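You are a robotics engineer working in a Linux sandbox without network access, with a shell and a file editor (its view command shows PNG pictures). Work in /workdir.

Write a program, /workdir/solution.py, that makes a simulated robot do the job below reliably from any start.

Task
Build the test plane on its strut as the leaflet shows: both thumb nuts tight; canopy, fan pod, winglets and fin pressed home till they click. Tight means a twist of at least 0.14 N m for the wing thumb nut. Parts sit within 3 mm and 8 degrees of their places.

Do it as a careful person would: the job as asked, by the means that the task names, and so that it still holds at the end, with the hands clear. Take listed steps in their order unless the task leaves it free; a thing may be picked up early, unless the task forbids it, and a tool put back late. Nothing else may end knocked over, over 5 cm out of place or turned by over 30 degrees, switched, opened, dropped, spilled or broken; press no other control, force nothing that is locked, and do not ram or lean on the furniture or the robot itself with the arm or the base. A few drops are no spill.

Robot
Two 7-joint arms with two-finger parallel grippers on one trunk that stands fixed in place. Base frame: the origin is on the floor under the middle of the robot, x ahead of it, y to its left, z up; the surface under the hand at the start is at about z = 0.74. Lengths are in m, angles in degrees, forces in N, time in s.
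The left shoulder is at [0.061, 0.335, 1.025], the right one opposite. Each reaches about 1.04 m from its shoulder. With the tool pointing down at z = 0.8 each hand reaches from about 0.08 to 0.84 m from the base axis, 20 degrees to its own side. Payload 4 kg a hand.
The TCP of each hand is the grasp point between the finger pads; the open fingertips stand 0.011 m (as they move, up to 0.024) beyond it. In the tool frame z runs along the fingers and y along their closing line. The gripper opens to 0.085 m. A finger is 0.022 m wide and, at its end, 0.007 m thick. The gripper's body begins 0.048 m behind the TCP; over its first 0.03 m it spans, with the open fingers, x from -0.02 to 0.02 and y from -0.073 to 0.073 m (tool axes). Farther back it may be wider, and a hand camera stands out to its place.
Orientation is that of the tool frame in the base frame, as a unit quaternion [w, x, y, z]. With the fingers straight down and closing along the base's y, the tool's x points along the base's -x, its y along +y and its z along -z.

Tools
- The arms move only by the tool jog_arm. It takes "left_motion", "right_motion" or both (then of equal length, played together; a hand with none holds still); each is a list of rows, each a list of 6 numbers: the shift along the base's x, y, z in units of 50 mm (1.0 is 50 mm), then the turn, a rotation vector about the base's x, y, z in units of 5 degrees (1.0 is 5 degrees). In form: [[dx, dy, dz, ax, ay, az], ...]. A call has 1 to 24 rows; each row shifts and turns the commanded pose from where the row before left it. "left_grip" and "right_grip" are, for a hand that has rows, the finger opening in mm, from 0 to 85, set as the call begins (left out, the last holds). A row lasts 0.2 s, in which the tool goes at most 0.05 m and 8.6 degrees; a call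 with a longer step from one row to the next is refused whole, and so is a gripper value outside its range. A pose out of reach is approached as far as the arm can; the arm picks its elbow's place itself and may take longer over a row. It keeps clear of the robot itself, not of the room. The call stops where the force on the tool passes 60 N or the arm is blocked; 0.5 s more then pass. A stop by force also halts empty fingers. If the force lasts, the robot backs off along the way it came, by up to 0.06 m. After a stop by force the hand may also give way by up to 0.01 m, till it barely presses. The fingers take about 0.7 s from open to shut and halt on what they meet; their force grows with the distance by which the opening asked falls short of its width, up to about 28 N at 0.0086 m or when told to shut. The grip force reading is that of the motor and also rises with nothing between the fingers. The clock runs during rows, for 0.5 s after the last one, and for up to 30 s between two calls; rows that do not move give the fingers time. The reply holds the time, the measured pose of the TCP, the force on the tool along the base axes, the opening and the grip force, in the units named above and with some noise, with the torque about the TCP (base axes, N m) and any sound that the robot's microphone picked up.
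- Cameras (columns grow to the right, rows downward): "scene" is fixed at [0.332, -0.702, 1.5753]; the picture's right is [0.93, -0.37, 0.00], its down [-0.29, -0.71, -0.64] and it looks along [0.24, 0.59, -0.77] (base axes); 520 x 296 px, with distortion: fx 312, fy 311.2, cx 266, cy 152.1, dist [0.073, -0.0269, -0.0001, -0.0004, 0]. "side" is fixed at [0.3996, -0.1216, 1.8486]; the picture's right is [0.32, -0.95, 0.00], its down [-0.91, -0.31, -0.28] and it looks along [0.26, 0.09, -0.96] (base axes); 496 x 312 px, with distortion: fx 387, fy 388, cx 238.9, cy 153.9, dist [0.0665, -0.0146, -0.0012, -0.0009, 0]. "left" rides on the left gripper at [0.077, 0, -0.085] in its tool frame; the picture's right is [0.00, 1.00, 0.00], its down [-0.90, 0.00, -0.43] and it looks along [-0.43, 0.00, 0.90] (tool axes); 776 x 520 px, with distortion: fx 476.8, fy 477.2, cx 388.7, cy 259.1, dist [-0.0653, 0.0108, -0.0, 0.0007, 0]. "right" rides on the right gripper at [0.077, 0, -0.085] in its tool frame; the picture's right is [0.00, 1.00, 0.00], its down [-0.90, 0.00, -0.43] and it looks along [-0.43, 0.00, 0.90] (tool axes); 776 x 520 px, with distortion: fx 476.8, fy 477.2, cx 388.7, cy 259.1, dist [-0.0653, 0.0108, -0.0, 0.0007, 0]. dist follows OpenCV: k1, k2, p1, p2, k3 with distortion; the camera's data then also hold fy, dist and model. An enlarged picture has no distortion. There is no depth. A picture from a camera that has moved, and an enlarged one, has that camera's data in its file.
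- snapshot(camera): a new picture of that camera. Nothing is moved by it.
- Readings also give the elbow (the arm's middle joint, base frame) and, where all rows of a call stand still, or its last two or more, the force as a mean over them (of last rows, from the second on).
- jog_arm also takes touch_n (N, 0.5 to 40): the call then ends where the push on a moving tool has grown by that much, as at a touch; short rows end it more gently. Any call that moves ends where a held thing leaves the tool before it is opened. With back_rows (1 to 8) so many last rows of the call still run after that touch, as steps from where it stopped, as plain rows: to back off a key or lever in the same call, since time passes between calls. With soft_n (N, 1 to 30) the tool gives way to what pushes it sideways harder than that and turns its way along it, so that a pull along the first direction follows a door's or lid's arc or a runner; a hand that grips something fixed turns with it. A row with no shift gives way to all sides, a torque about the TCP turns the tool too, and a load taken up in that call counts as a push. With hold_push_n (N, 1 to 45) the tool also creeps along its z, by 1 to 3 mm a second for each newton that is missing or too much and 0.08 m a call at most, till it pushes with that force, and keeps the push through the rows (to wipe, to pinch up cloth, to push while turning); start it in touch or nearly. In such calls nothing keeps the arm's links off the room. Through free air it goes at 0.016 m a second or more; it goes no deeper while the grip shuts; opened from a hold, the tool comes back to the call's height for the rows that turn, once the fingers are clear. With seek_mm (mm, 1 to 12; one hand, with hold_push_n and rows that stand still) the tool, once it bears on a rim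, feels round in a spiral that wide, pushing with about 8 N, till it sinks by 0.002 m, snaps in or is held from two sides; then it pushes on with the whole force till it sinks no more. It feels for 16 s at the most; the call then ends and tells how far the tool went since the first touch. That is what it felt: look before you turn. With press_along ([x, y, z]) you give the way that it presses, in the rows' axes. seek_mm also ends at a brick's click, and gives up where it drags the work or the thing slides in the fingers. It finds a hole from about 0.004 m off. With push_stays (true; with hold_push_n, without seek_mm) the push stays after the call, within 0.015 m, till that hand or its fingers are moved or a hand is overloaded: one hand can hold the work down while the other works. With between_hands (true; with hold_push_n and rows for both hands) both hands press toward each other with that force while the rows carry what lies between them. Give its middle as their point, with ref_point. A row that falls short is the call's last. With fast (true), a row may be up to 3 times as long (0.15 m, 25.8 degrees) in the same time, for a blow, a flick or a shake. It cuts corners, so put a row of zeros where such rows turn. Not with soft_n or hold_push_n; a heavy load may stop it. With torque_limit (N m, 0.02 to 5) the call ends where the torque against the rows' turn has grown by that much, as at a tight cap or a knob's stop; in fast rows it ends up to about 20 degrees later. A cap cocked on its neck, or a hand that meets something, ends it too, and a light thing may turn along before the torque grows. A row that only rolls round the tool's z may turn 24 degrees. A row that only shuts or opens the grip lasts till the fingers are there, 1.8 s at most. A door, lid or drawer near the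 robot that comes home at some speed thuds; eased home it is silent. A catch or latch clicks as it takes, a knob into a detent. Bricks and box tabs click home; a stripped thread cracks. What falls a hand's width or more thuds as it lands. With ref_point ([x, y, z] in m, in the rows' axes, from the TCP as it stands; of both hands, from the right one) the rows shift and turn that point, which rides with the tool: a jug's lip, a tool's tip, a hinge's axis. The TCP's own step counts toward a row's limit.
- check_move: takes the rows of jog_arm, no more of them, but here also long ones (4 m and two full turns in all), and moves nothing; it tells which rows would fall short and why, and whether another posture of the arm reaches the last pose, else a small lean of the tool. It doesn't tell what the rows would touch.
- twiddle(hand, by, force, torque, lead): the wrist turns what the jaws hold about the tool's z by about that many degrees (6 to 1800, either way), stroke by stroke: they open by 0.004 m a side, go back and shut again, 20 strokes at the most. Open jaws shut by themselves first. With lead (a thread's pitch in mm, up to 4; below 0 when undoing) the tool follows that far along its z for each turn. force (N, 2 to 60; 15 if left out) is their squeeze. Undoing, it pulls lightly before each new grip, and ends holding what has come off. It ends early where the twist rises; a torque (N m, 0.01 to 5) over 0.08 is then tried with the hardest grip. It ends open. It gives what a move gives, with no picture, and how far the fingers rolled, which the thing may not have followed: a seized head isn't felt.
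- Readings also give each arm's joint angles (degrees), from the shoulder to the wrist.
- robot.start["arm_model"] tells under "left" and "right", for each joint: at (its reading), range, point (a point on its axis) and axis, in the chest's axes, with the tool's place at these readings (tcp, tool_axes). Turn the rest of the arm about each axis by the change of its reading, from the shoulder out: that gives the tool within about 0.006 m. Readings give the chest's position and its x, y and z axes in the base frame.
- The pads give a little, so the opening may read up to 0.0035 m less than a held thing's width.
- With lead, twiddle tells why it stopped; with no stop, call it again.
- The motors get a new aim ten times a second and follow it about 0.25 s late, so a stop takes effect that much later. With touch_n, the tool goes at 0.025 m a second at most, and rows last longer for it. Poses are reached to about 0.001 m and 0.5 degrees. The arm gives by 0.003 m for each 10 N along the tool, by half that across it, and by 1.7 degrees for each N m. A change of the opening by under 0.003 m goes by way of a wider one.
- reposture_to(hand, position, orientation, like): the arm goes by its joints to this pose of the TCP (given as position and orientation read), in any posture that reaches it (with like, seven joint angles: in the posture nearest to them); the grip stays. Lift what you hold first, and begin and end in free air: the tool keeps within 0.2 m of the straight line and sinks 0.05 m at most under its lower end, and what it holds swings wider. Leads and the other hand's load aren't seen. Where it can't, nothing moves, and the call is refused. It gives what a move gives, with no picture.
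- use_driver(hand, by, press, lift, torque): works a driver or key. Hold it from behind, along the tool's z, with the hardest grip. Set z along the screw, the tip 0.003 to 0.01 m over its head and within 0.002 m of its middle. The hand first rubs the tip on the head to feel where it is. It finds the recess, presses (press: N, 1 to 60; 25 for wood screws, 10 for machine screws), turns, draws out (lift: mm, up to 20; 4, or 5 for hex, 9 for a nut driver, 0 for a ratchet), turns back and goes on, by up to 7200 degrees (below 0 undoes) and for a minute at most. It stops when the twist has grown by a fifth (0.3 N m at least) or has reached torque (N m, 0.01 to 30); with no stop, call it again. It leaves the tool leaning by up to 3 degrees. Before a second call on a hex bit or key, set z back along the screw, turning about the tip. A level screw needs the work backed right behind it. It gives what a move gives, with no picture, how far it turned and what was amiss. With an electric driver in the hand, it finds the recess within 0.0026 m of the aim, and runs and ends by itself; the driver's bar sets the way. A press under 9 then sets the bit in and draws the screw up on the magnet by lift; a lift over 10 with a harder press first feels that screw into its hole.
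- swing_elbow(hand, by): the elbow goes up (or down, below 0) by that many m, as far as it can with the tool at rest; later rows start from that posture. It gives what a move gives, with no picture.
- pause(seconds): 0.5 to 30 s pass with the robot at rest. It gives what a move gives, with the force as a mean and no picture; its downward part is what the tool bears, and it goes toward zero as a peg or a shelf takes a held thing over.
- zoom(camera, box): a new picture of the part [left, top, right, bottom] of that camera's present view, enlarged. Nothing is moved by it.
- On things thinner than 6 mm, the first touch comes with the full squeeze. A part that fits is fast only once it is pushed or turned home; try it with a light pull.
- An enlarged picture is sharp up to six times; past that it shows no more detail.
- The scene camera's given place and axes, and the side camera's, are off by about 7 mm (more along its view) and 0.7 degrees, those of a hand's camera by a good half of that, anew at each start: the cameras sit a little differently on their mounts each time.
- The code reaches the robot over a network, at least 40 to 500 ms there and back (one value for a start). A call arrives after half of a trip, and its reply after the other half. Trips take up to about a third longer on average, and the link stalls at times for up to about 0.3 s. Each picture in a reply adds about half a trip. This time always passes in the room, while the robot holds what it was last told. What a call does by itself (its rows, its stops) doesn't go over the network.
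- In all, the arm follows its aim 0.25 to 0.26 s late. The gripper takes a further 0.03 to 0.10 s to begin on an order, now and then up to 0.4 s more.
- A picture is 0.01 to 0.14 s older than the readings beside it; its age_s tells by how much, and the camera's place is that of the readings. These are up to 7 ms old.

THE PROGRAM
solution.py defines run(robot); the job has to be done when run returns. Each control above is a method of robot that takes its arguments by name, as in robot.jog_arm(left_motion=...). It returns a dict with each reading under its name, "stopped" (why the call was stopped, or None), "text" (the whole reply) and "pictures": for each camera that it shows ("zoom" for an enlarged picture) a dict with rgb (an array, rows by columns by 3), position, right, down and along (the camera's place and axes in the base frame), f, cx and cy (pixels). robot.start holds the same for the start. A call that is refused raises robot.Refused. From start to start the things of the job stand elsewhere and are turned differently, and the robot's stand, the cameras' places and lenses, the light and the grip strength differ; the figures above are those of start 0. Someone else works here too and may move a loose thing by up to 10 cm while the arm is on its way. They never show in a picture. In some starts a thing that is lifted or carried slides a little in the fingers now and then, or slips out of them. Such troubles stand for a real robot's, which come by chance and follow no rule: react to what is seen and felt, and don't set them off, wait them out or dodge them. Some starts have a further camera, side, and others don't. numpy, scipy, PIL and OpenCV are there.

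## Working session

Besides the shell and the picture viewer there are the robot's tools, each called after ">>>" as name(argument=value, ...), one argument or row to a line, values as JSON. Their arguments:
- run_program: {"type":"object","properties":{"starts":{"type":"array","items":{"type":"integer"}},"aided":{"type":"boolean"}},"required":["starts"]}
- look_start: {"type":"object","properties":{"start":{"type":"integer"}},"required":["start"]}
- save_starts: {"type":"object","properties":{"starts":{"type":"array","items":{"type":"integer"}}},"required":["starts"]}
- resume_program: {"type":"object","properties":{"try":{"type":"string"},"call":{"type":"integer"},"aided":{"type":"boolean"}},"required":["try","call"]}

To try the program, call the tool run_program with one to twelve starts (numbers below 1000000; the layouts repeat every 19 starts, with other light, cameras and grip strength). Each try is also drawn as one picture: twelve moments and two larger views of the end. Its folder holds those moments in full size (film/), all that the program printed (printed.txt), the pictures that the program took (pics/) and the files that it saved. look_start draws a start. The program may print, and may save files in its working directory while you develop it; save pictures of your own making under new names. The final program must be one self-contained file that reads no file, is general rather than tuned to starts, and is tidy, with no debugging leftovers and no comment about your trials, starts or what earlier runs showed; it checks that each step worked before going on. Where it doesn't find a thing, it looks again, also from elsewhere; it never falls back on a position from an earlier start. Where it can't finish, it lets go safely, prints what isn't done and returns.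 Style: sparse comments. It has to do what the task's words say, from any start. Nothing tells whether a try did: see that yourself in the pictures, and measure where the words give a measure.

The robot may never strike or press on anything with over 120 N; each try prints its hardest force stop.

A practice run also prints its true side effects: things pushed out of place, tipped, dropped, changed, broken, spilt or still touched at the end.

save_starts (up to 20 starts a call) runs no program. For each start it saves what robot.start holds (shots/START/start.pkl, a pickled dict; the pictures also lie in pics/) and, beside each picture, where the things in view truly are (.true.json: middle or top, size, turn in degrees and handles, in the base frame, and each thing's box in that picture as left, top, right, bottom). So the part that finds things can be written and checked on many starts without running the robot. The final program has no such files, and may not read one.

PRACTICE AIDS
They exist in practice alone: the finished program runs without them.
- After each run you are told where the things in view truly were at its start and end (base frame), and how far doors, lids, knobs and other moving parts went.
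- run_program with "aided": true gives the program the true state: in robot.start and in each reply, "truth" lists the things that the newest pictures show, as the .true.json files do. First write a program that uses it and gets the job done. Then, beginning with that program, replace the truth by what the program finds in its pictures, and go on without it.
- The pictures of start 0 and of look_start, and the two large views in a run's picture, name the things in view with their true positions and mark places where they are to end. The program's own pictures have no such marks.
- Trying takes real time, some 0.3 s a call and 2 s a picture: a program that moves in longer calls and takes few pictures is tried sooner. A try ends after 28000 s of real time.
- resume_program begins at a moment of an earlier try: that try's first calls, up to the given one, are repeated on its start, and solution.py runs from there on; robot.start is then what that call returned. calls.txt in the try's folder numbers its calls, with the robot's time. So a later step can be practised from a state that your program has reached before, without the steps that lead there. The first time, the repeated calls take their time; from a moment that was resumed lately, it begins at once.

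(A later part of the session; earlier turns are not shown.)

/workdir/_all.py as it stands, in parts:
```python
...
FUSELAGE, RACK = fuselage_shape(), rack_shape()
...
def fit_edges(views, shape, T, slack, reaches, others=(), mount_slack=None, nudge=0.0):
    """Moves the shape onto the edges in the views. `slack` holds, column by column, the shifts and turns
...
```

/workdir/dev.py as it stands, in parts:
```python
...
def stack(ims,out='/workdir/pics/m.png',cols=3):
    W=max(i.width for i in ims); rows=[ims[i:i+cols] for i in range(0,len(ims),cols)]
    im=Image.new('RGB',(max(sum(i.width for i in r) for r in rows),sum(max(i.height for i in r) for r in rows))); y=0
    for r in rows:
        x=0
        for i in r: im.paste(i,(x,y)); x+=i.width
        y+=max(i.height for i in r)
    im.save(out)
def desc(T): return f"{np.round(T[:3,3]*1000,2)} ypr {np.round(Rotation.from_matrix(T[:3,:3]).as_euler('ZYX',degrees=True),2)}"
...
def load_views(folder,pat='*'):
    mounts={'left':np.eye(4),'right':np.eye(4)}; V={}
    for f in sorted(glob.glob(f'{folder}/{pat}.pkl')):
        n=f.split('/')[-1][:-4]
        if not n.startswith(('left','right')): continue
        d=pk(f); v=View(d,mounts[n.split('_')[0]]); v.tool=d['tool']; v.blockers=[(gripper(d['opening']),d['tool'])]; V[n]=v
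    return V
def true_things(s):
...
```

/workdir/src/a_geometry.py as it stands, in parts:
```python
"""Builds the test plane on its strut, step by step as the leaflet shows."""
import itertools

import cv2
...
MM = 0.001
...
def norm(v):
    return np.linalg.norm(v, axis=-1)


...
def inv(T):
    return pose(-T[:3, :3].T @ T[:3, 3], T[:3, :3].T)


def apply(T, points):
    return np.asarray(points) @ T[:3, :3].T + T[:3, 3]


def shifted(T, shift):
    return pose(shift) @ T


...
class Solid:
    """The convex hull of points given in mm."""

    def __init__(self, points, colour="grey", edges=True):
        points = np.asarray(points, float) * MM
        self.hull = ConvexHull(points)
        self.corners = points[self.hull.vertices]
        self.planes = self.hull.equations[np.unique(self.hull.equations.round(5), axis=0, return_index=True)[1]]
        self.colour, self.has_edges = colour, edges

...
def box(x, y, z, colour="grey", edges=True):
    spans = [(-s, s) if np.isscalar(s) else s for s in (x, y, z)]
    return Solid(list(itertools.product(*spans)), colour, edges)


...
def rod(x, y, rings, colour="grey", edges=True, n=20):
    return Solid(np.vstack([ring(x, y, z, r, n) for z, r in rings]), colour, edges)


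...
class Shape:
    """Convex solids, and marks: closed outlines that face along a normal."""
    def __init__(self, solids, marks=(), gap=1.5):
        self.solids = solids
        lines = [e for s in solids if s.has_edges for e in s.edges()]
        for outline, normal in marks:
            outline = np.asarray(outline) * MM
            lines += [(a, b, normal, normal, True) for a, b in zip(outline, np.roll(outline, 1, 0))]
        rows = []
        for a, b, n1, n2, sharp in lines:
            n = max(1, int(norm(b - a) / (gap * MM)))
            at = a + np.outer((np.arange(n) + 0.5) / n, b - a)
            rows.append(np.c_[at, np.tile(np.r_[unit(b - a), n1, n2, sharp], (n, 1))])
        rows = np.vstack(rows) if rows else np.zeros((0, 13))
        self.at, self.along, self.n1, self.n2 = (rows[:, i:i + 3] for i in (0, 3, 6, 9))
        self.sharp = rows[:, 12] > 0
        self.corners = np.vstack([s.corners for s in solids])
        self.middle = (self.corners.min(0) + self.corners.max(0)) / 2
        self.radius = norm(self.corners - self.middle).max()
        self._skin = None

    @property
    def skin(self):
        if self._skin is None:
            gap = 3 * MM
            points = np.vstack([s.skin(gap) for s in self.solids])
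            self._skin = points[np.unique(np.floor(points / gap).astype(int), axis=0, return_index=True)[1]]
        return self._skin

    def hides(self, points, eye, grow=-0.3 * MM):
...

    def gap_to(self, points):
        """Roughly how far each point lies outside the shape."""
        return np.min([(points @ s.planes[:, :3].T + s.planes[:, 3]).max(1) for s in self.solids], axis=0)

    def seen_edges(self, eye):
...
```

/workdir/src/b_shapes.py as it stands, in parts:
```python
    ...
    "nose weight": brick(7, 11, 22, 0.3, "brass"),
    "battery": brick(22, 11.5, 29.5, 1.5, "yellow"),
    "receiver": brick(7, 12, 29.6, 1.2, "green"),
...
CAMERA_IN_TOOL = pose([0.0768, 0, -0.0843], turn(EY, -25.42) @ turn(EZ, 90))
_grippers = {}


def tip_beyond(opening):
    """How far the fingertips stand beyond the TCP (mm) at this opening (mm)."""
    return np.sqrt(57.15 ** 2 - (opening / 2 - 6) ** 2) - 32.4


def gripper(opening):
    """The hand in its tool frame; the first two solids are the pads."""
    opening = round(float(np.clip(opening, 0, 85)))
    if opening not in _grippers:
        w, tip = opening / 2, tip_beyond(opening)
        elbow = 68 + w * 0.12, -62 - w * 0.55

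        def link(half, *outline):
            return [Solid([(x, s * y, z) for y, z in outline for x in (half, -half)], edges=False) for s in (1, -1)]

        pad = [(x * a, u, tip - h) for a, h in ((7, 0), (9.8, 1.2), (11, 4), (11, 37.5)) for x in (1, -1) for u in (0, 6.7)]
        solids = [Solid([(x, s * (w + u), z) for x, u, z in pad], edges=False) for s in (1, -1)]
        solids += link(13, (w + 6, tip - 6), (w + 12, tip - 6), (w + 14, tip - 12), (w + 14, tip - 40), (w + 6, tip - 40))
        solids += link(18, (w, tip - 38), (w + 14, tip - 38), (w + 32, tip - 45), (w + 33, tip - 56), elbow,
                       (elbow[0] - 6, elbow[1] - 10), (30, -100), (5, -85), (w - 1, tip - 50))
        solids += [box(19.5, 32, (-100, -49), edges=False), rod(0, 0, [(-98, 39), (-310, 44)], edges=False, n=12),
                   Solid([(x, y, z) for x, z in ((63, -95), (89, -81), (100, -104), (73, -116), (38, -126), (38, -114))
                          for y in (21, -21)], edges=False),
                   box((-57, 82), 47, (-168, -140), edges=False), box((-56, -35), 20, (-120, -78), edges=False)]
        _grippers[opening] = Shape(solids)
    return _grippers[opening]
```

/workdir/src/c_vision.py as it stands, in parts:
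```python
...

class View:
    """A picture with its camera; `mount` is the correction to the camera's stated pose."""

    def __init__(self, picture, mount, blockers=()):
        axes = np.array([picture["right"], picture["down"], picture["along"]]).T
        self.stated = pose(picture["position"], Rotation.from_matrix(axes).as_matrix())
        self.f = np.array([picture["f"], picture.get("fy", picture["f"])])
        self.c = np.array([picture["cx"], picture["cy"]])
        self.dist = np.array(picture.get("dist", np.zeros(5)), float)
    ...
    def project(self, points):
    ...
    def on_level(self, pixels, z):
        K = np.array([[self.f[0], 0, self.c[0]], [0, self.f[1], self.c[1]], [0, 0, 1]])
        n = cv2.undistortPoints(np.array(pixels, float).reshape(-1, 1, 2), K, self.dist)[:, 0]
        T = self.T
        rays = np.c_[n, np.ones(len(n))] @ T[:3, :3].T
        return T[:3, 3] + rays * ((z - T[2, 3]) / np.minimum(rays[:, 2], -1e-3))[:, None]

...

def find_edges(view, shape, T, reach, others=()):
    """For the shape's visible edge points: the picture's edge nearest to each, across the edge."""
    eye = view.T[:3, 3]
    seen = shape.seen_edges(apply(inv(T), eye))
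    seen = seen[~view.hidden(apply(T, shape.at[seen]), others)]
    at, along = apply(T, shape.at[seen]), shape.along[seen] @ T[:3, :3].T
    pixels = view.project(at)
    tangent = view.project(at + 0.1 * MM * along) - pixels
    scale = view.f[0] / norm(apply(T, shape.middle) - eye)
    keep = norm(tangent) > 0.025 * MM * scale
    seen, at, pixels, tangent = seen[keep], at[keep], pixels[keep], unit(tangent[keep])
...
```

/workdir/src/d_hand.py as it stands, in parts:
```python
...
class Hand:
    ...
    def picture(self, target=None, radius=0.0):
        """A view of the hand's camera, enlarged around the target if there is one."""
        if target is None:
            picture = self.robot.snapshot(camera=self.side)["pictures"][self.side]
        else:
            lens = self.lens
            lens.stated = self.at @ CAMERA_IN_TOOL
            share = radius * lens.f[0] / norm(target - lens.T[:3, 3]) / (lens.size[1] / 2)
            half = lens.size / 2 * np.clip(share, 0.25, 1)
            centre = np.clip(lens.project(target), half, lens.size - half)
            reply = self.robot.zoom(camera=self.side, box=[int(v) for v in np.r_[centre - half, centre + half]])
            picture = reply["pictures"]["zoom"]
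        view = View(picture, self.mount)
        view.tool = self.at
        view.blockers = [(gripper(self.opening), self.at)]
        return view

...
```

```bash
cd /workdir && cat > g2.py <<'EOF'
from dev import *
for s,side in ((2,'left'),(8,'right')):
    V=load_views(f'runs/018_start{s}'); things,F=true_things(s)
    vs=[v for n,v in V.items() if n.startswith(side)]
    for reach in [8,6,4,3,2,1.5,1,1,1]:
        f=fit_edges(vs,FUSELAGE,F,np.array([5e-3,5e-3,1e-3,1e-5,1e-5,.02]),[reach],mount_slack=np.array([4e-3]*3+[.008]*3)); F=f.T
        print(s,side,desc(f.T),f.score,f.count,'mount',desc(vs[0].mount))
EOF
python3 g2.py
```

```text
2 left [625.05 439.54 819.79] ypr [90.08 -0.   -0.  ] 0.32111702776322254 3373 mount [ 1.94 -2.17 -3.89] ypr [ 0.03 -0.06 -0.3 ]
2 left [625.05 439.54 819.79] ypr [90.08 -0.   -0.  ] 0.0 0 mount [ 1.94 -2.17 -3.89] ypr [ 0.03 -0.06 -0.3 ]
2 left [625.05 439.54 819.79] ypr [90.08 -0.   -0.  ] 0.0 0 mount [ 1.94 -2.17 -3.89] ypr [ 0.03 -0.06 -0.3 ]
2 left [625.05 439.54 819.79] ypr [90.08 -0.   -0.  ] 0.0 0 mount [ 1.94 -2.17 -3.89] ypr [ 0.03 -0.06 -0.3 ]
2 left [625.05 439.54 819.79] ypr [90.08 -0.   -0.  ] 0.0 0 mount [ 1.94 -2.17 -3.89] ypr [ 0.03 -0.06 -0.3 ]
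2 left [625.05 439.54 819.79] ypr [90.08 -0.   -0.  ] 0.0 0 mount [ 1.94 -2.17 -3.89] ypr [ 0.03 -0.06 -0.3 ]
2 left [625.05 439.54 819.79] ypr [90.08 -0.   -0.  ] 0.0 0 mount [ 1.94 -2.17 -3.89] ypr [ 0.03 -0.06 -0.3 ]
2 left [625.05 439.54 819.79] ypr [90.08 -0.   -0.  ] 0.0 0 mount [ 1.94 -2.17 -3.89] ypr [ 0.03 -0.06 -0.3 ]
2 left [625.05 439.54 819.79] ypr [90.08 -0.   -0.  ] 0.0 0 mount [ 1.94 -2.17 -3.89] ypr [ 0.03 -0.06 -0.3 ]
8 right [624.34  40.47 819.74] ypr [89.83  0.   -0.  ] 0.19986446819772793 3150 mount [-3.39 -2.92 -2.88] ypr [ 0.29  0.11 -0.05]
8 right [624.34  40.47 819.74] ypr [89.83  0.   -0.  ] 0.0 0 mount [-3.39 -2.92 -2.88] ypr [ 0.29  0.11 -0.05]
8 right [624.34  40.47 819.74] ypr [89.83  0.   -0.  ] 0.0 0 mount [-3.39 -2.92 -2.88] ypr [ 0.29  0.11 -0.05]
8 right [624.34  40.47 819.74] ypr [89.83  0.   -0.  ] 0.0 0 mount [-3.39 -2.92 -2.88] ypr [ 0.29  0.11 -0.05]
8 right [624.34  40.47 819.74] ypr [89.83  0.   -0.  ] 0.0 0 mount [-3.39 -2.92 -2.88] ypr [ 0.29  0.11 -0.05]
8 right [624.34  40.47 819.74] ypr [89.83  0.   -0.  ] 0.0 0 mount [-3.39 -2.92 -2.88] ypr [ 0.29  0.11 -0.05]
8 right [624.34  40.47 819.74] ypr [89.83  0.   -0.  ] 0.0 0 mount [-3.39 -2.92 -2.88] ypr [ 0.29  0.11 -0.05]
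8 right [624.34  40.47 819.74] ypr [89.83  0.   -0.  ] 0.0 0 mount [-3.39 -2.92 -2.88] ypr [ 0.29  0.11 -0.05]
8 right [624.34  40.47 819.74] ypr [89.83  0.   -0.  ] 0.0 0 mount [-3.39 -2.92 -2.88] ypr [ 0.29  0.11 -0.05]
```

```bash
cd /workdir && python3 - <<'EOF'
s=open('src/a_geometry.py').read()
s=s.replace("import itertools\n","import functools\nimport itertools\n")
s=s.replace('''        self._skin = None

    @property
    def skin(self):
        if self._skin is None:
            gap = 3 * MM
            points = np.vstack([s.skin(gap) for s in self.solids])
            self._skin = points[np.unique(np.floor(points / gap).astype(int), axis=0, return_index=True)[1]]
        return self._skin
''','''
    @functools.cached_property
    def skin(self):
        gap = 3 * MM
        points = np.vstack([self.corners] + [s.skin(gap) for s in self.solids])
        return points[np.unique(np.floor(points / gap).astype(int), axis=0, return_index=True)[1]]
''')
s=s.replace('''    def gap_to(self, points):
        """Roughly how far each point lies outside the shape."""
        return np.min([(points @ s.planes[:, :3].T + s.planes[:, 3]).max(1) for s in self.solids], axis=0)
''','''    def gap_to(self, points, most):
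        """Roughly how far the nearest of the points lies outside the shape, up to `most`."""
        points = points[np.all((points > self.corners.min(0) - most) & (points < self.corners.max(0) + most), axis=1)]
        for s in self.solids if len(points) else ():
            near = points[np.all((points > s.corners.min(0) - most) & (points < s.corners.max(0) + most), axis=1)]
            if len(near):
                most = min(most, (near @ s.planes[:, :3].T + s.planes[:, 3]).max(1).min())
        return most
''')
open('src/a_geometry.py','w').write(s)
s=open('src/b_shapes.py').read()
i=s.index('_grippers = {}')
s=s[:i]+'''

def tip_beyond(opening):
    """How far the fingertips stand beyond the TCP (mm) at this opening (mm)."""
    return np.sqrt(57.15 ** 2 - (opening / 2 - 6) ** 2) - 32.4


@functools.cache
def gripper(opening, whole=True):
    """The fingers in the tool frame, with or without the wrist and camera behind them."""
    w, tip = opening / 2, tip_beyond(opening)
    elbow = 68 + w * 0.12, -62 - w * 0.55

    def link(half, *outline):
        return [Solid([(x, s * y, z) for y, z in outline for x in (half, -half)], edges=False) for s in (1, -1)]

    pad = [(x * a, u, tip - h) for a, h in ((7, 0), (9.8, 1.2), (11, 4), (11, 37.5)) for x in (1, -1) for u in (0, 6.7)]
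    solids = [Solid([(x, s * (w + u), z) for x, u, z in pad], edges=False) for s in (1, -1)]
    solids += link(13, (w + 6, tip - 6), (w + 12, tip - 6), (w + 14, tip - 12), (w + 14, tip - 40), (w + 6, tip - 40))
    solids += link(18, (w, tip - 38), (w + 14, tip - 38), (w + 32, tip - 45), (w + 33, tip - 56), elbow,
                   (elbow[0] - 6, elbow[1] - 10), (30, -100), (5, -85), (w - 1, tip - 50))
    if whole:
        camera = [(x, y, z) for x, z in ((63, -95), (89, -81), (100, -104), (73, -116), (38, -126), (38, -114))
                  for y in (21, -21)]
        solids += [box(19.5, 32, (-100, -49), edges=False), rod(0, 0, [(-98, 39), (-310, 44)], edges=False, n=12),
                   Solid(camera, edges=False), box((-57, 82), 47, (-168, -140), edges=False),
                   box((-56, -35), 20, (-120, -78), edges=False)]
    return Shape(solids)
'''
s=s.replace('"brass"','"yellow"').replace('"black"','"dark"').replace('"grey"','"dark"').replace('"metal"','"white"')
open('src/b_shapes.py','w').write(s)
s=open('src/a_geometry.py').read().replace('colour="grey"','colour="dark"'); open('src/a_geometry.py','w').write(s)
s=open('src/d_hand.py').read().replace("[(gripper(self.opening), self.at)]","[(gripper(round(self.opening), False), self.at)]"); open('src/d_hand.py','w').write(s)
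s=open('dev.py').read().replace("gripper(d['opening'])","gripper(round(d['opening']),False)"); open('dev.py','w').write(s)

s=open('src/c_vision.py').read()
s=s.replace('''class View:''','''# Log ratios red/green and green/blue against the mat, with their spreads.
COLOURS = {"mat": (0, 0, 0.07, 0.06), "white": (0.33, 0.02, 0.06, 0.05), "dark": (0.3, -0.03, 0.07, 0.06),
           "wood": (0.4, 0.21, 0.05, 0.06), "navy": (0.12, -0.3, 0.14, 0.08), "green": (-0.33, 0.32, 0.17, 0.09),
           "red": (1.35, 0.09, 0.3, 0.09), "orange": (0.98, 0.62, 0.14, 0.16), "yellow": (0.45, 0.85, 0.13, 0.24)}
CODE = {name: i for i, name in enumerate(COLOURS)}
ALIKE = np.eye(len(COLOURS))
ALIKE[CODE["navy"], CODE["dark"]] = ALIKE[CODE["white"], CODE["dark"]] = ALIKE[CODE["wood"], CODE["white"]] = 0.4
BLANK = 255


class View:''',1)
s=s.replace('''

def find_edges(''','''
    @functools.cached_property
    def colours(self):
        logs = np.log(cv2.GaussianBlur(self.rgb.astype(np.float32), (0, 0), 0.6) + 8)
        teal = (logs[..., 1] - logs[..., 0] > 0.15) & (np.abs(logs[..., 1] - logs[..., 2]) < 0.22)
        logs -= np.median(logs[teal], axis=0) if teal.mean() > 0.02 else np.log([85, 120, 118])
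        a, b = logs[..., 0] - logs[..., 1], logs[..., 1] - logs[..., 2]
        codes = np.argmin([((a - a0) / sa) ** 2 + ((b - b0) / sb) ** 2 + 2 * np.log(sa * sb)
                           for a0, b0, sa, sb in COLOURS.values()], axis=0).astype(np.uint8)
        plain = (codes == CODE["white"]) | (codes == CODE["dark"])
        codes[plain] = np.where(logs.mean(2) > 0, CODE["white"], CODE["dark"])[plain]
        return codes

    def paint(self, shape, T, canvas, origin=0):
        """Draws the shape's solids in their colour codes, the nearer over the farther."""
        eye = apply(inv(T), self.T[:3, 3])
        pixels = (8 * (self.project(apply(T, shape.corners)) - origin)).astype(np.int32)
        pieces = zip(shape.solids, np.split(pixels, np.cumsum([len(s.corners) for s in shape.solids])))
        for solid, corners in sorted(pieces, key=lambda piece: -norm(piece[0].corners.mean(0) - eye)):
            cv2.fillConvexPoly(canvas, cv2.convexHull(corners), CODE[solid.colour], shift=3)
        return canvas

    def uncovered(self, others):
        """The pixels that are hidden neither by the fingers nor by the other things."""
        canvas = np.full(self.rgb.shape[:2], BLANK, np.uint8)
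        for shape, T in self.blockers:
            self.paint(shape, T, canvas)
        canvas = cv2.erode(canvas, np.ones((19, 19)))
        for shape, T in others:
            if apply(inv(self.T), T[:3, 3])[2] > 0:
                self.paint(shape, T, canvas)
        return cv2.erode(canvas, np.ones((5, 5))) == BLANK

    def patch(self, shape, T, free):
        """The shape drawn, the picture's colours and the free pixels, cut out with a border; and the cut's corner."""
        pixels = self.project(apply(T, shape.corners))
        border = int(6 * MM * self.f[0] / norm(T[:3, 3] - self.T[:3, 3])) + 1
        x0, y0 = low = np.clip(pixels.min(0) - border, 0, self.size).astype(int)
        x1, y1 = np.clip(pixels.max(0) + border + 1, 0, self.size).astype(int)
        drawn = np.full((y1 - y0, x1 - x0), BLANK, np.uint8)
        if drawn.size:
            self.paint(shape, T, drawn, low)
        return drawn, self.colours[y0:y1, x0:x1], free[y0:y1, x0:x1], low, border


def likeness(sights, shape, T):
    """How well the colours in (view, free pixels) pairs agree with the shape, 0 to 1, and the area seen of it."""
    codes = [CODE[s.colour] for s in shape.solids]
    right = area = spilt = 0
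    for view, free in sights:
        drawn, colours, free, _, border = view.patch(shape, T, free)
        inner = (drawn != BLANK) & free
        if inner.any():
            around = cv2.blur((drawn != BLANK).astype(np.float32), (2 * border - 1,) * 2) > 0.001
            pixel = (norm(T[:3, 3] - view.T[:3, 3]) / view.f[0]) ** 2
            right += ALIKE[drawn[inner], colours[inner]].sum() * pixel
            area += inner.sum() * pixel
            spilt += np.isin(colours[around & free & ~inner], codes).sum() * pixel
    return right / (area + spilt + 20 * MM ** 2), area


def blobs(view, free, colours, height):
    """Connected patches of the colours: their areas, and their middles on the level of `height`."""
    mask = (np.isin(view.colours, [CODE[c] for c in colours]) & free).astype(np.uint8)
    mask = cv2.morphologyEx(cv2.morphologyEx(mask, cv2.MORPH_CLOSE, np.ones((3, 3))), cv2.MORPH_OPEN, np.ones((3, 3)))
    _, _, stats, middles = cv2.connectedComponentsWithStats(mask)
    if len(middles) < 2:
        return []
    points = view.on_level(middles[1:], height)
    return list(zip(stats[1:, cv2.CC_STAT_AREA] * (norm(points - view.T[:3, 3]) / view.f[0]) ** 2, points))


def onto_blob(view, free, shape, T, colours, point):
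    """Slides the shape over the table until what is visible of its colours has its middle at the point."""
    for _ in range(3):
        drawn, _, clear, origin, _ = view.patch(shape, T, free)
        rows, columns = np.nonzero(np.isin(drawn, [CODE[c] for c in colours]) & clear)
        if not len(rows):
            break
        shift = point - view.on_level(origin + [columns.mean(), rows.mean()], point[2])[0]
        T = shifted(T, shift)
        if norm(shift) < 3 * MM:
            break
    return T


def find_edges(''',1)
open('src/c_vision.py','w').write(s)
EOF
cat > g3.py <<'EOF'
from dev import *
PAL=np.array([(60,130,130),(255,255,255),(30,30,30),(200,180,120),(20,20,160),(0,220,0),(230,0,0),(255,130,0),(250,240,0)],np.uint8)
ims=[]
for s,n in ((2,'left_top0'),(8,'left_top0'),(12,'right_top0'),(5,'right_cal2')):
    v=load_views(f'runs/018_start{s}',n)[n]
    t=time.time(); c=PAL[v.colours]; print(time.time()-t); c[~v.uncovered([])]//=2; ims.append(Image.fromarray(c))
stack(ims,cols=2)
EOF
python3 g3.py
```

```text
0.8453407287597656
0.09270930290222168
0.09245634078979492
0.09157896041870117
```

View /workdir/pics/m.png

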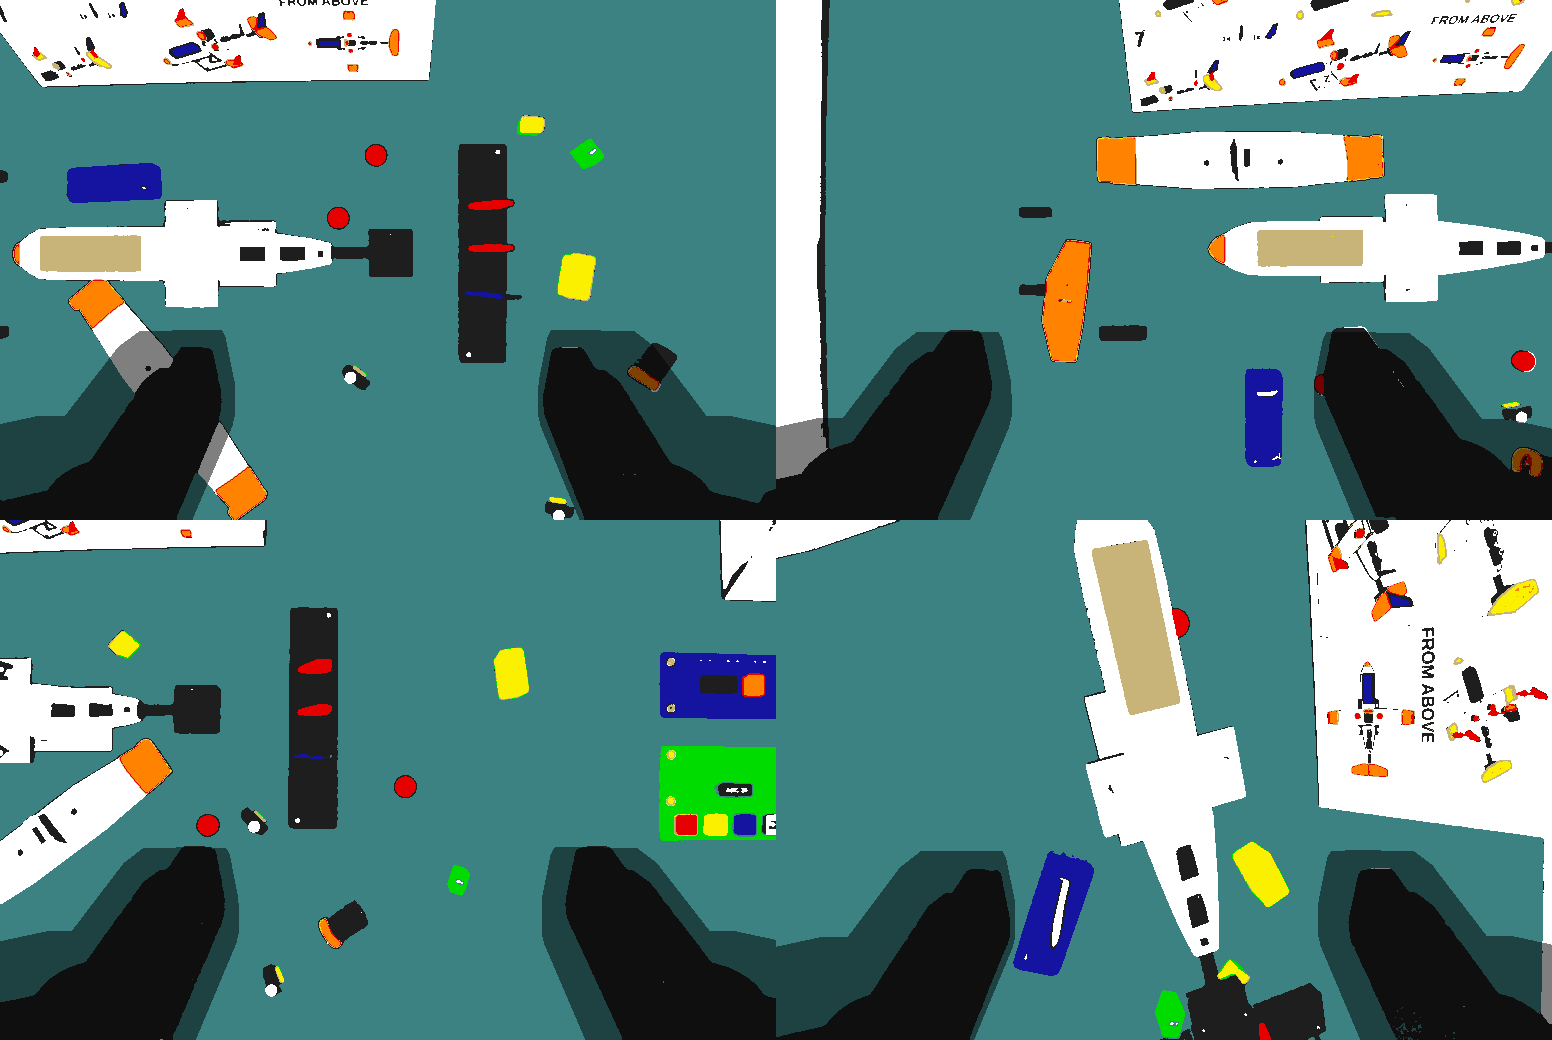

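```bash
cd /workdir && ls && wc -l src/*.py && cat src/a_geometry.py
```

```text
_all.py
colours.pkl
dev.py
e4.py
e5.py
e6.py
e7.py
exp_lib.py
exp_lib2.py
f1.pkl
f1.py
f2.pkl
f2.py
f3.py
f4.py
f5.py
g1.py
g2.py
g3.py
mk.sh
mont.py
old
pics
runs
shots
solution.py
src
start0
t5.py
tab.py
  165 src/a_geometry.py
  129 src/b_shapes.py
  234 src/c_vision.py
  171 src/d_hand.py
  699 total
"""Builds the test plane on its strut, step by step as the leaflet shows."""
import functools
import itertools

import cv2
import numpy as np
from scipy.spatial import ConvexHull
from scipy.spatial.transform import Rotation

MM = 0.001
EX, EY, EZ = np.eye(3)
UPRIGHT = np.diag([1.0, -1.0, -1.0])


# ---------------------------------------------------------------- geometry

def turn(axis, degrees):
    return cv2.Rodrigues(np.radians(degrees) * np.asarray(axis, float))[0]


def rotvec(R):
    return Rotation.from_matrix(R).as_rotvec(degrees=True)


def norm(v):
    return np.linalg.norm(v, axis=-1)


def unit(v):
    return v / (norm(v)[..., None] + 1e-12)


def pose(p=(0, 0, 0), R=None):
    T = np.eye(4)
    T[:3, 3] = p
    if R is not None:
        T[:3, :3] = R
    return T


def inv(T):
    return pose(-T[:3, :3].T @ T[:3, 3], T[:3, :3].T)


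def apply(T, points):
    return np.asarray(points) @ T[:3, :3].T + T[:3, 3]


def shifted(T, shift):
    return pose(shift) @ T


def apart(A, B):
    """Distance and angle between two poses."""
    return norm(A[:3, 3] - B[:3, 3]), norm(rotvec(A[:3, :3] @ B[:3, :3].T))


class Solid:
    """The convex hull of points given in mm."""

    def __init__(self, points, colour="dark", edges=True):
        points = np.asarray(points, float) * MM
        self.hull = ConvexHull(points)
        self.corners = points[self.hull.vertices]
        self.planes = self.hull.equations[np.unique(self.hull.equations.round(5), axis=0, return_index=True)[1]]
        self.colour, self.has_edges = colour, edges

    def edges(self):
        hull = self.hull
        for i, (face, others) in enumerate(zip(hull.simplices, hull.neighbors)):
            for k, j in enumerate(others):
                n1, n2 = hull.equations[i, :3], hull.equations[j, :3]
                if i < j and n1 @ n2 < 0.99999:
                    a, b = hull.points[np.delete(face, k)]
                    yield a, b, n1, n2, n1 @ n2 < 0.6

    def skin(self, gap):
        points = []
        for a, b, c in self.hull.points[self.hull.simplices]:
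            n = int(2 * max(norm(b - a), norm(c - a), norm(c - b)) / gap) + 1
            u, v = np.triu_indices(n + 1)
            points.append(a + np.outer(u / n, b - a) + np.outer(1 - v / n, c - a))
        return np.vstack(points)


def box(x, y, z, colour="dark", edges=True):
    spans = [(-s, s) if np.isscalar(s) else s for s in (x, y, z)]
    return Solid(list(itertools.product(*spans)), colour, edges)


def ring(x, y, z, r, n=20):
    a = np.linspace(0, 2 * np.pi, n, endpoint=False)
    return np.c_[x + r * np.cos(a), y + r * np.sin(a), np.full(n, z)]


def rod(x, y, rings, colour="dark", edges=True, n=20):
    return Solid(np.vstack([ring(x, y, z, r, n) for z, r in rings]), colour, edges)


def oblong(x, y, z, half_x, half_y, corner=0.0):
    if not corner:
        return np.array([[x + i * half_x, y + j * half_y, z] for i, j in ((1, 1), (-1, 1), (-1, -1), (1, -1))])
    points = []
    for k, centre in enumerate(oblong(x, y, z, half_x - corner, half_y - corner)):
        a = np.radians(90 * k + np.arange(0, 91, 30))
        points.append(centre + corner * np.c_[np.cos(a), np.sin(a), 0 * a])
    return np.vstack(points)


class Shape:
    """Convex solids, and marks: closed outlines that face along a normal."""

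    def __init__(self, solids, marks=(), gap=1.5):
        self.solids = solids
        lines = [e for s in solids if s.has_edges for e in s.edges()]
        for outline, normal in marks:
            outline = np.asarray(outline) * MM
            lines += [(a, b, normal, normal, True) for a, b in zip(outline, np.roll(outline, 1, 0))]
        rows = []
        for a, b, n1, n2, sharp in lines:
            n = max(1, int(norm(b - a) / (gap * MM)))
            at = a + np.outer((np.arange(n) + 0.5) / n, b - a)
            rows.append(np.c_[at, np.tile(np.r_[unit(b - a), n1, n2, sharp], (n, 1))])
        rows = np.vstack(rows) if rows else np.zeros((0, 13))
        self.at, self.along, self.n1, self.n2 = (rows[:, i:i + 3] for i in (0, 3, 6, 9))
        self.sharp = rows[:, 12] > 0
        self.corners = np.vstack([s.corners for s in solids])
        self.middle = (self.corners.min(0) + self.corners.max(0)) / 2
        self.radius = norm(self.corners - self.middle).max()

    def skin(self):
        gap = 3 * MM
        points = np.vstack([self.corners] + [s.skin(gap) for s in self.solids])
        return points[np.unique(np.floor(points / gap).astype(int), axis=0, return_index=True)[1]]

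    def hides(self, points, eye, grow=-0.3 * MM):
        """Which of the points are hidden from the eye (all in the shape's own frame)."""
        hidden = np.zeros(len(points), bool)
        way = eye - points
        nearest = np.clip(((self.middle - points) * way).sum(1) / (way ** 2).sum(1), 0, 1)
        near = np.flatnonzero(norm(points + nearest[:, None] * way - self.middle) < self.radius + abs(grow))
        for solid in self.solids if len(near) else ():
            height = points[near] @ solid.planes[:, :3].T + solid.planes[:, 3] - grow
            rate = way[near] @ solid.planes[:, :3].T
            t = -height / np.where(np.abs(rate) < 1e-12, 1e-12, rate)
            enter = np.where(rate < 0, t, 0).max(1)
            leave = np.where(rate >= 0, t, 1).min(1)
            hidden[near] |= np.maximum(enter, 0) < leave
        return hidden

    def gap_to(self, points, most):
        """Roughly how far the nearest of the points lies outside the shape, up to `most`."""
        points = points[np.all((points > self.corners.min(0) - most) & (points < self.corners.max(0) + most), axis=1)]
        for s in self.solids if len(points) else ():
            near = points[np.all((points > s.corners.min(0) - most) & (points < s.corners.max(0) + most), axis=1)]
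            if len(near):
                most = min(most, (near @ s.planes[:, :3].T + s.planes[:, 3]).max(1).min())
        return most

    def seen_edges(self, eye):
        way = unit(eye - self.at)
        f1, f2 = (self.n1 * way).sum(1), (self.n2 * way).sum(1)
        keep = np.flatnonzero((f1 * f2 < 0) | (self.sharp & (f1 > 0.05) & (f2 > 0.05)))
        return keep[~self.hides(self.at[keep], eye)]
```

```bash
cd /workdir && cat src/b_shapes.py
```

```text
# ------------------------------------------------- the kit, in mm, x forward

def blade(outline, half, colour, edges=True):
    return Solid([(x, s * half, z) for x, z in outline for s in (1, -1)], colour, edges)


def tube(x0, x1, z, r, colour, edges=True):
    return Solid([(x, a, z + b) for a, b, _ in ring(0, 0, 0, r, 24) for x in (x0, x1)], colour, edges)


def brick(half_x, half_y, height, corner, colour):
    return Shape([Solid(np.vstack([oblong(0, 0, z, half_x, half_y, corner) for z in (0, height)]), colour)])


def fuselage_shape():
    def rib(x, half, top, depth):
        return [(x, s * half * w, top - depth * d) for s in (1, -1) for w, d in ((0.8, 0), (1, 0.3), (1, 0.7), (0.6, 1))]

    body = (rib(-128, 9.5, 0, 15) + rib(-90, 17, 0, 26) + rib(-35, 24, 0, 36) + rib(138, 24, 0, 36)
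            + rib(166, 12, -6, 22))
    solids = [Solid(body, "white", False), Solid(rib(166, 12, -6, 22) + rib(177, 2, -15, 4), "orange", False),
              tube(-161, -128, -7, 5, "dark", False), box((-200.6, -160.9), 21.9, (-13.5, 0), "dark"),
              box((46.2, 139.9), 15.9, (0, 5.3), "wood"), box(60.2, 34.5, (-80, -74), "white", False),
              box(20, 7, (-74, -30), "white", False)]
    for s in (1, -1):
        solids += [box(24, sorted((s * 20.9, s * 48.1)), (-6, 0.01), "white"),
                   rod(STUD_X, s * STUD_Y, [(0, 2), (21, 2)], "white", False, 8),
                   rod(TAIL_X, s * 16, [(0, 2), (4, 2), (8, 0.8)], "white", False, 8)]
    holes = [(-56.35, 0, 0, 12, 6.1), (-92.4, 0, 0, 12, 6.1), (-117.5, 0, 0, 3, 3), (58.8, 0, 5.3, 7.35, 12.3),
             (93.05, 0, 5.3, 22.5, 11.8), (127.35, 0, 5.3, 7.3, 11.3), (TAIL_X, 0, 0, 10, 2.2)]
    return Shape(solids, [(oblong(*h), EZ) for h in holes], 2)


def wing_shape():
    def rib(y, front, back, thick):
        foil = (0, .3), (.03, 0), (1, 0), (1, .08), (.7, .6), (.45, .93), (.3, 1), (.15, .88), (.05, .62)
        return [(front + (back - front) * u, y, thick * v) for u, v in foil]

    root, band, tip = (25.1, -33.2, 7.9), (19.4, -28.6, 7.5), (17.3, -26.9, 7.3)
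    solids = [Solid(rib(50, *root) + rib(-50, *root) + rib(112, *band) + rib(-112, *band), "white"),
              Solid(np.r_[oblong(-2.2, 0, 22.6, 20, 9, 3), oblong(-2.2, 0, 2, 21, 9.5, 3)], "white")]
    marks = [(oblong(-2.1, 0, 22.6, 10, 2.8), EZ)]
    for s in (1, -1):
        solids += [Solid(rib(s * 112, *band) + rib(s * 135.2, *tip), "orange"),
                   box((-25.9, 16), sorted((s * 135.2, s * 147.2)), (0, 10.7), "orange")]
        marks += [(oblong(-4.1, s * 141.2, 10.7, 8.9, 2.6), EZ), (ring(0, s * STUD_Y, 9.2, 8.7), EZ),
                  (ring(0, s * STUD_Y, 9.2, 3, 12), EZ)]
    return Shape(solids, marks, 2)


def tailplane_shape():
    outline = (20.2, 22.1), (6.1, 62.3), (-18.1, 62.3), (-20.2, 22.1)
    plate = Solid([(x, s * y, z) for x, y in outline for s in (1, -1) for z in (0, 4.5)], "orange")
    return Shape([plate], [(oblong(0, 0, 4.5, 9.3, 2.2), EZ)] + [(ring(0, y, 4.5, 2.3, 12), EZ) for y in (16, -16)])


def canopy_shape():
    levels = (0, 0, 50.3, 19.2), (-0.8, 12.7, 49.5, 19.2), (-1.8, 17.2, 46.9, 17.5), (-4, 21.5, 39.2, 13)
    return Shape([Solid(np.vstack([oblong(x, 0, z, a, b, 5.4) for x, z, a, b in levels]), "navy")])


def servo_shape():
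    ears = [box(x, 5.9, (15, 17.1), "dark") for x in ((-16, -11.4), (11.4, 16))]
    return Shape(ears + [box(11.4, 5.9, (0, 22.4), "dark"), rod(5.5, 0, [(22.4, 5.7), (28, 5.7)], "dark"),
                         rod(5.5, 0, [(28, 5.7), (29.5, 5.7)], "white")], gap=1)


def rack_shape():
    return Shape([box(24, (-152, 72), (0, 17), "dark")], [(oblong(0, 50.3, 17, 10, 3.5), EZ)], 2)


STUD_X, STUD_Y, TAIL_X = 3.8, 38.0, -180.75
TABLE_Z, DECK_HEIGHT = 0.74, 80 * MM
FUSELAGE, RACK = fuselage_shape(), rack_shape()
SHAPES = {
    "nose weight": brick(7, 11, 22, 0.3, "yellow"),
    "battery": brick(22, 11.5, 29.5, 1.5, "yellow"),
    "receiver": brick(7, 12, 29.6, 1.2, "green"),
    "servo": servo_shape(),
    "canopy": canopy_shape(),
    "tailplane": tailplane_shape(),
    "wing": wing_shape(),
    "thumb nut": Shape([rod(0, 0, [(3.5, 9.85), (11.6, 9.85)], "red", n=24), rod(0, 0, [(0, 6.2), (3.5, 6.2)], "red")],
                       [(ring(0, 0, 11.6, 2.9, 12), EZ)]),
    "winglet": Shape([blade([(-16, 6.3), (16, 6.3), (-7.8, 38.1), (-21.1, 38.1)], 2, "red"),
                      box(8, 2, (0, 6.3), "red")], gap=1),
    "fan pod": Shape([tube(-20, 14, 31, 15, "dark"), tube(14, 21.1, 31, 15.4, "orange"),
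                      box(13.7, 4.5, (10.4, 17), "dark"), box(9, 2.4, (0, 10.4), "dark")]),
    "aerial": Shape([rod(0, 0, [(9.6, 4.9), (24.5, 4.9), (29.3, 3.3)], "dark"),
                     rod(0, 0, [(29.3, 3.3), (54, 2.9), (56, 1.8)], "dark"),
                     rod(0, 0, [(0, 2.4), (9.6, 2.4)], "yellow")], gap=1),
    "fin": Shape([blade([(-20, 12.4), (20, 12.4), (-6, 68.5), (-24, 68.5)], 2, "navy"),
                  box(9, 2, (0, 12.4), "navy")], gap=1),
}


# ---------------------------------------------------------------- the hand

CAMERA_IN_TOOL = pose([0.0768, 0, -0.0843], turn(EY, -25.42) @ turn(EZ, 90))


def tip_beyond(opening):
    """How far the fingertips stand beyond the TCP (mm) at this opening (mm)."""
    return np.sqrt(57.15 ** 2 - (opening / 2 - 6) ** 2) - 32.4


@functools.cache
def gripper(opening, whole=True):
    """The fingers in the tool frame, with or without the wrist and camera behind them."""
    w, tip = opening / 2, tip_beyond(opening)
    elbow = 68 + w * 0.12, -62 - w * 0.55

    def link(half, *outline):
        return [Solid([(x, s * y, z) for y, z in outline for x in (half, -half)], edges=False) for s in (1, -1)]

    pad = [(x * a, u, tip - h) for a, h in ((7, 0), (9.8, 1.2), (11, 4), (11, 37.5)) for x in (1, -1) for u in (0, 6.7)]
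    solids = [Solid([(x, s * (w + u), z) for x, u, z in pad], edges=False) for s in (1, -1)]
    solids += link(13, (w + 6, tip - 6), (w + 12, tip - 6), (w + 14, tip - 12), (w + 14, tip - 40), (w + 6, tip - 40))
    solids += link(18, (w, tip - 38), (w + 14, tip - 38), (w + 32, tip - 45), (w + 33, tip - 56), elbow,
                   (elbow[0] - 6, elbow[1] - 10), (30, -100), (5, -85), (w - 1, tip - 50))
    if whole:
        camera = [(x, y, z) for x, z in ((63, -95), (89, -81), (100, -104), (73, -116), (38, -126), (38, -114))
                  for y in (21, -21)]
        solids += [box(19.5, 32, (-100, -49), edges=False), rod(0, 0, [(-98, 39), (-310, 44)], edges=False, n=12),
                   Solid(camera, edges=False), box((-57, 82), 47, (-168, -140), edges=False),
                   box((-56, -35), 20, (-120, -78), edges=False)]
    return Shape(solids)
```

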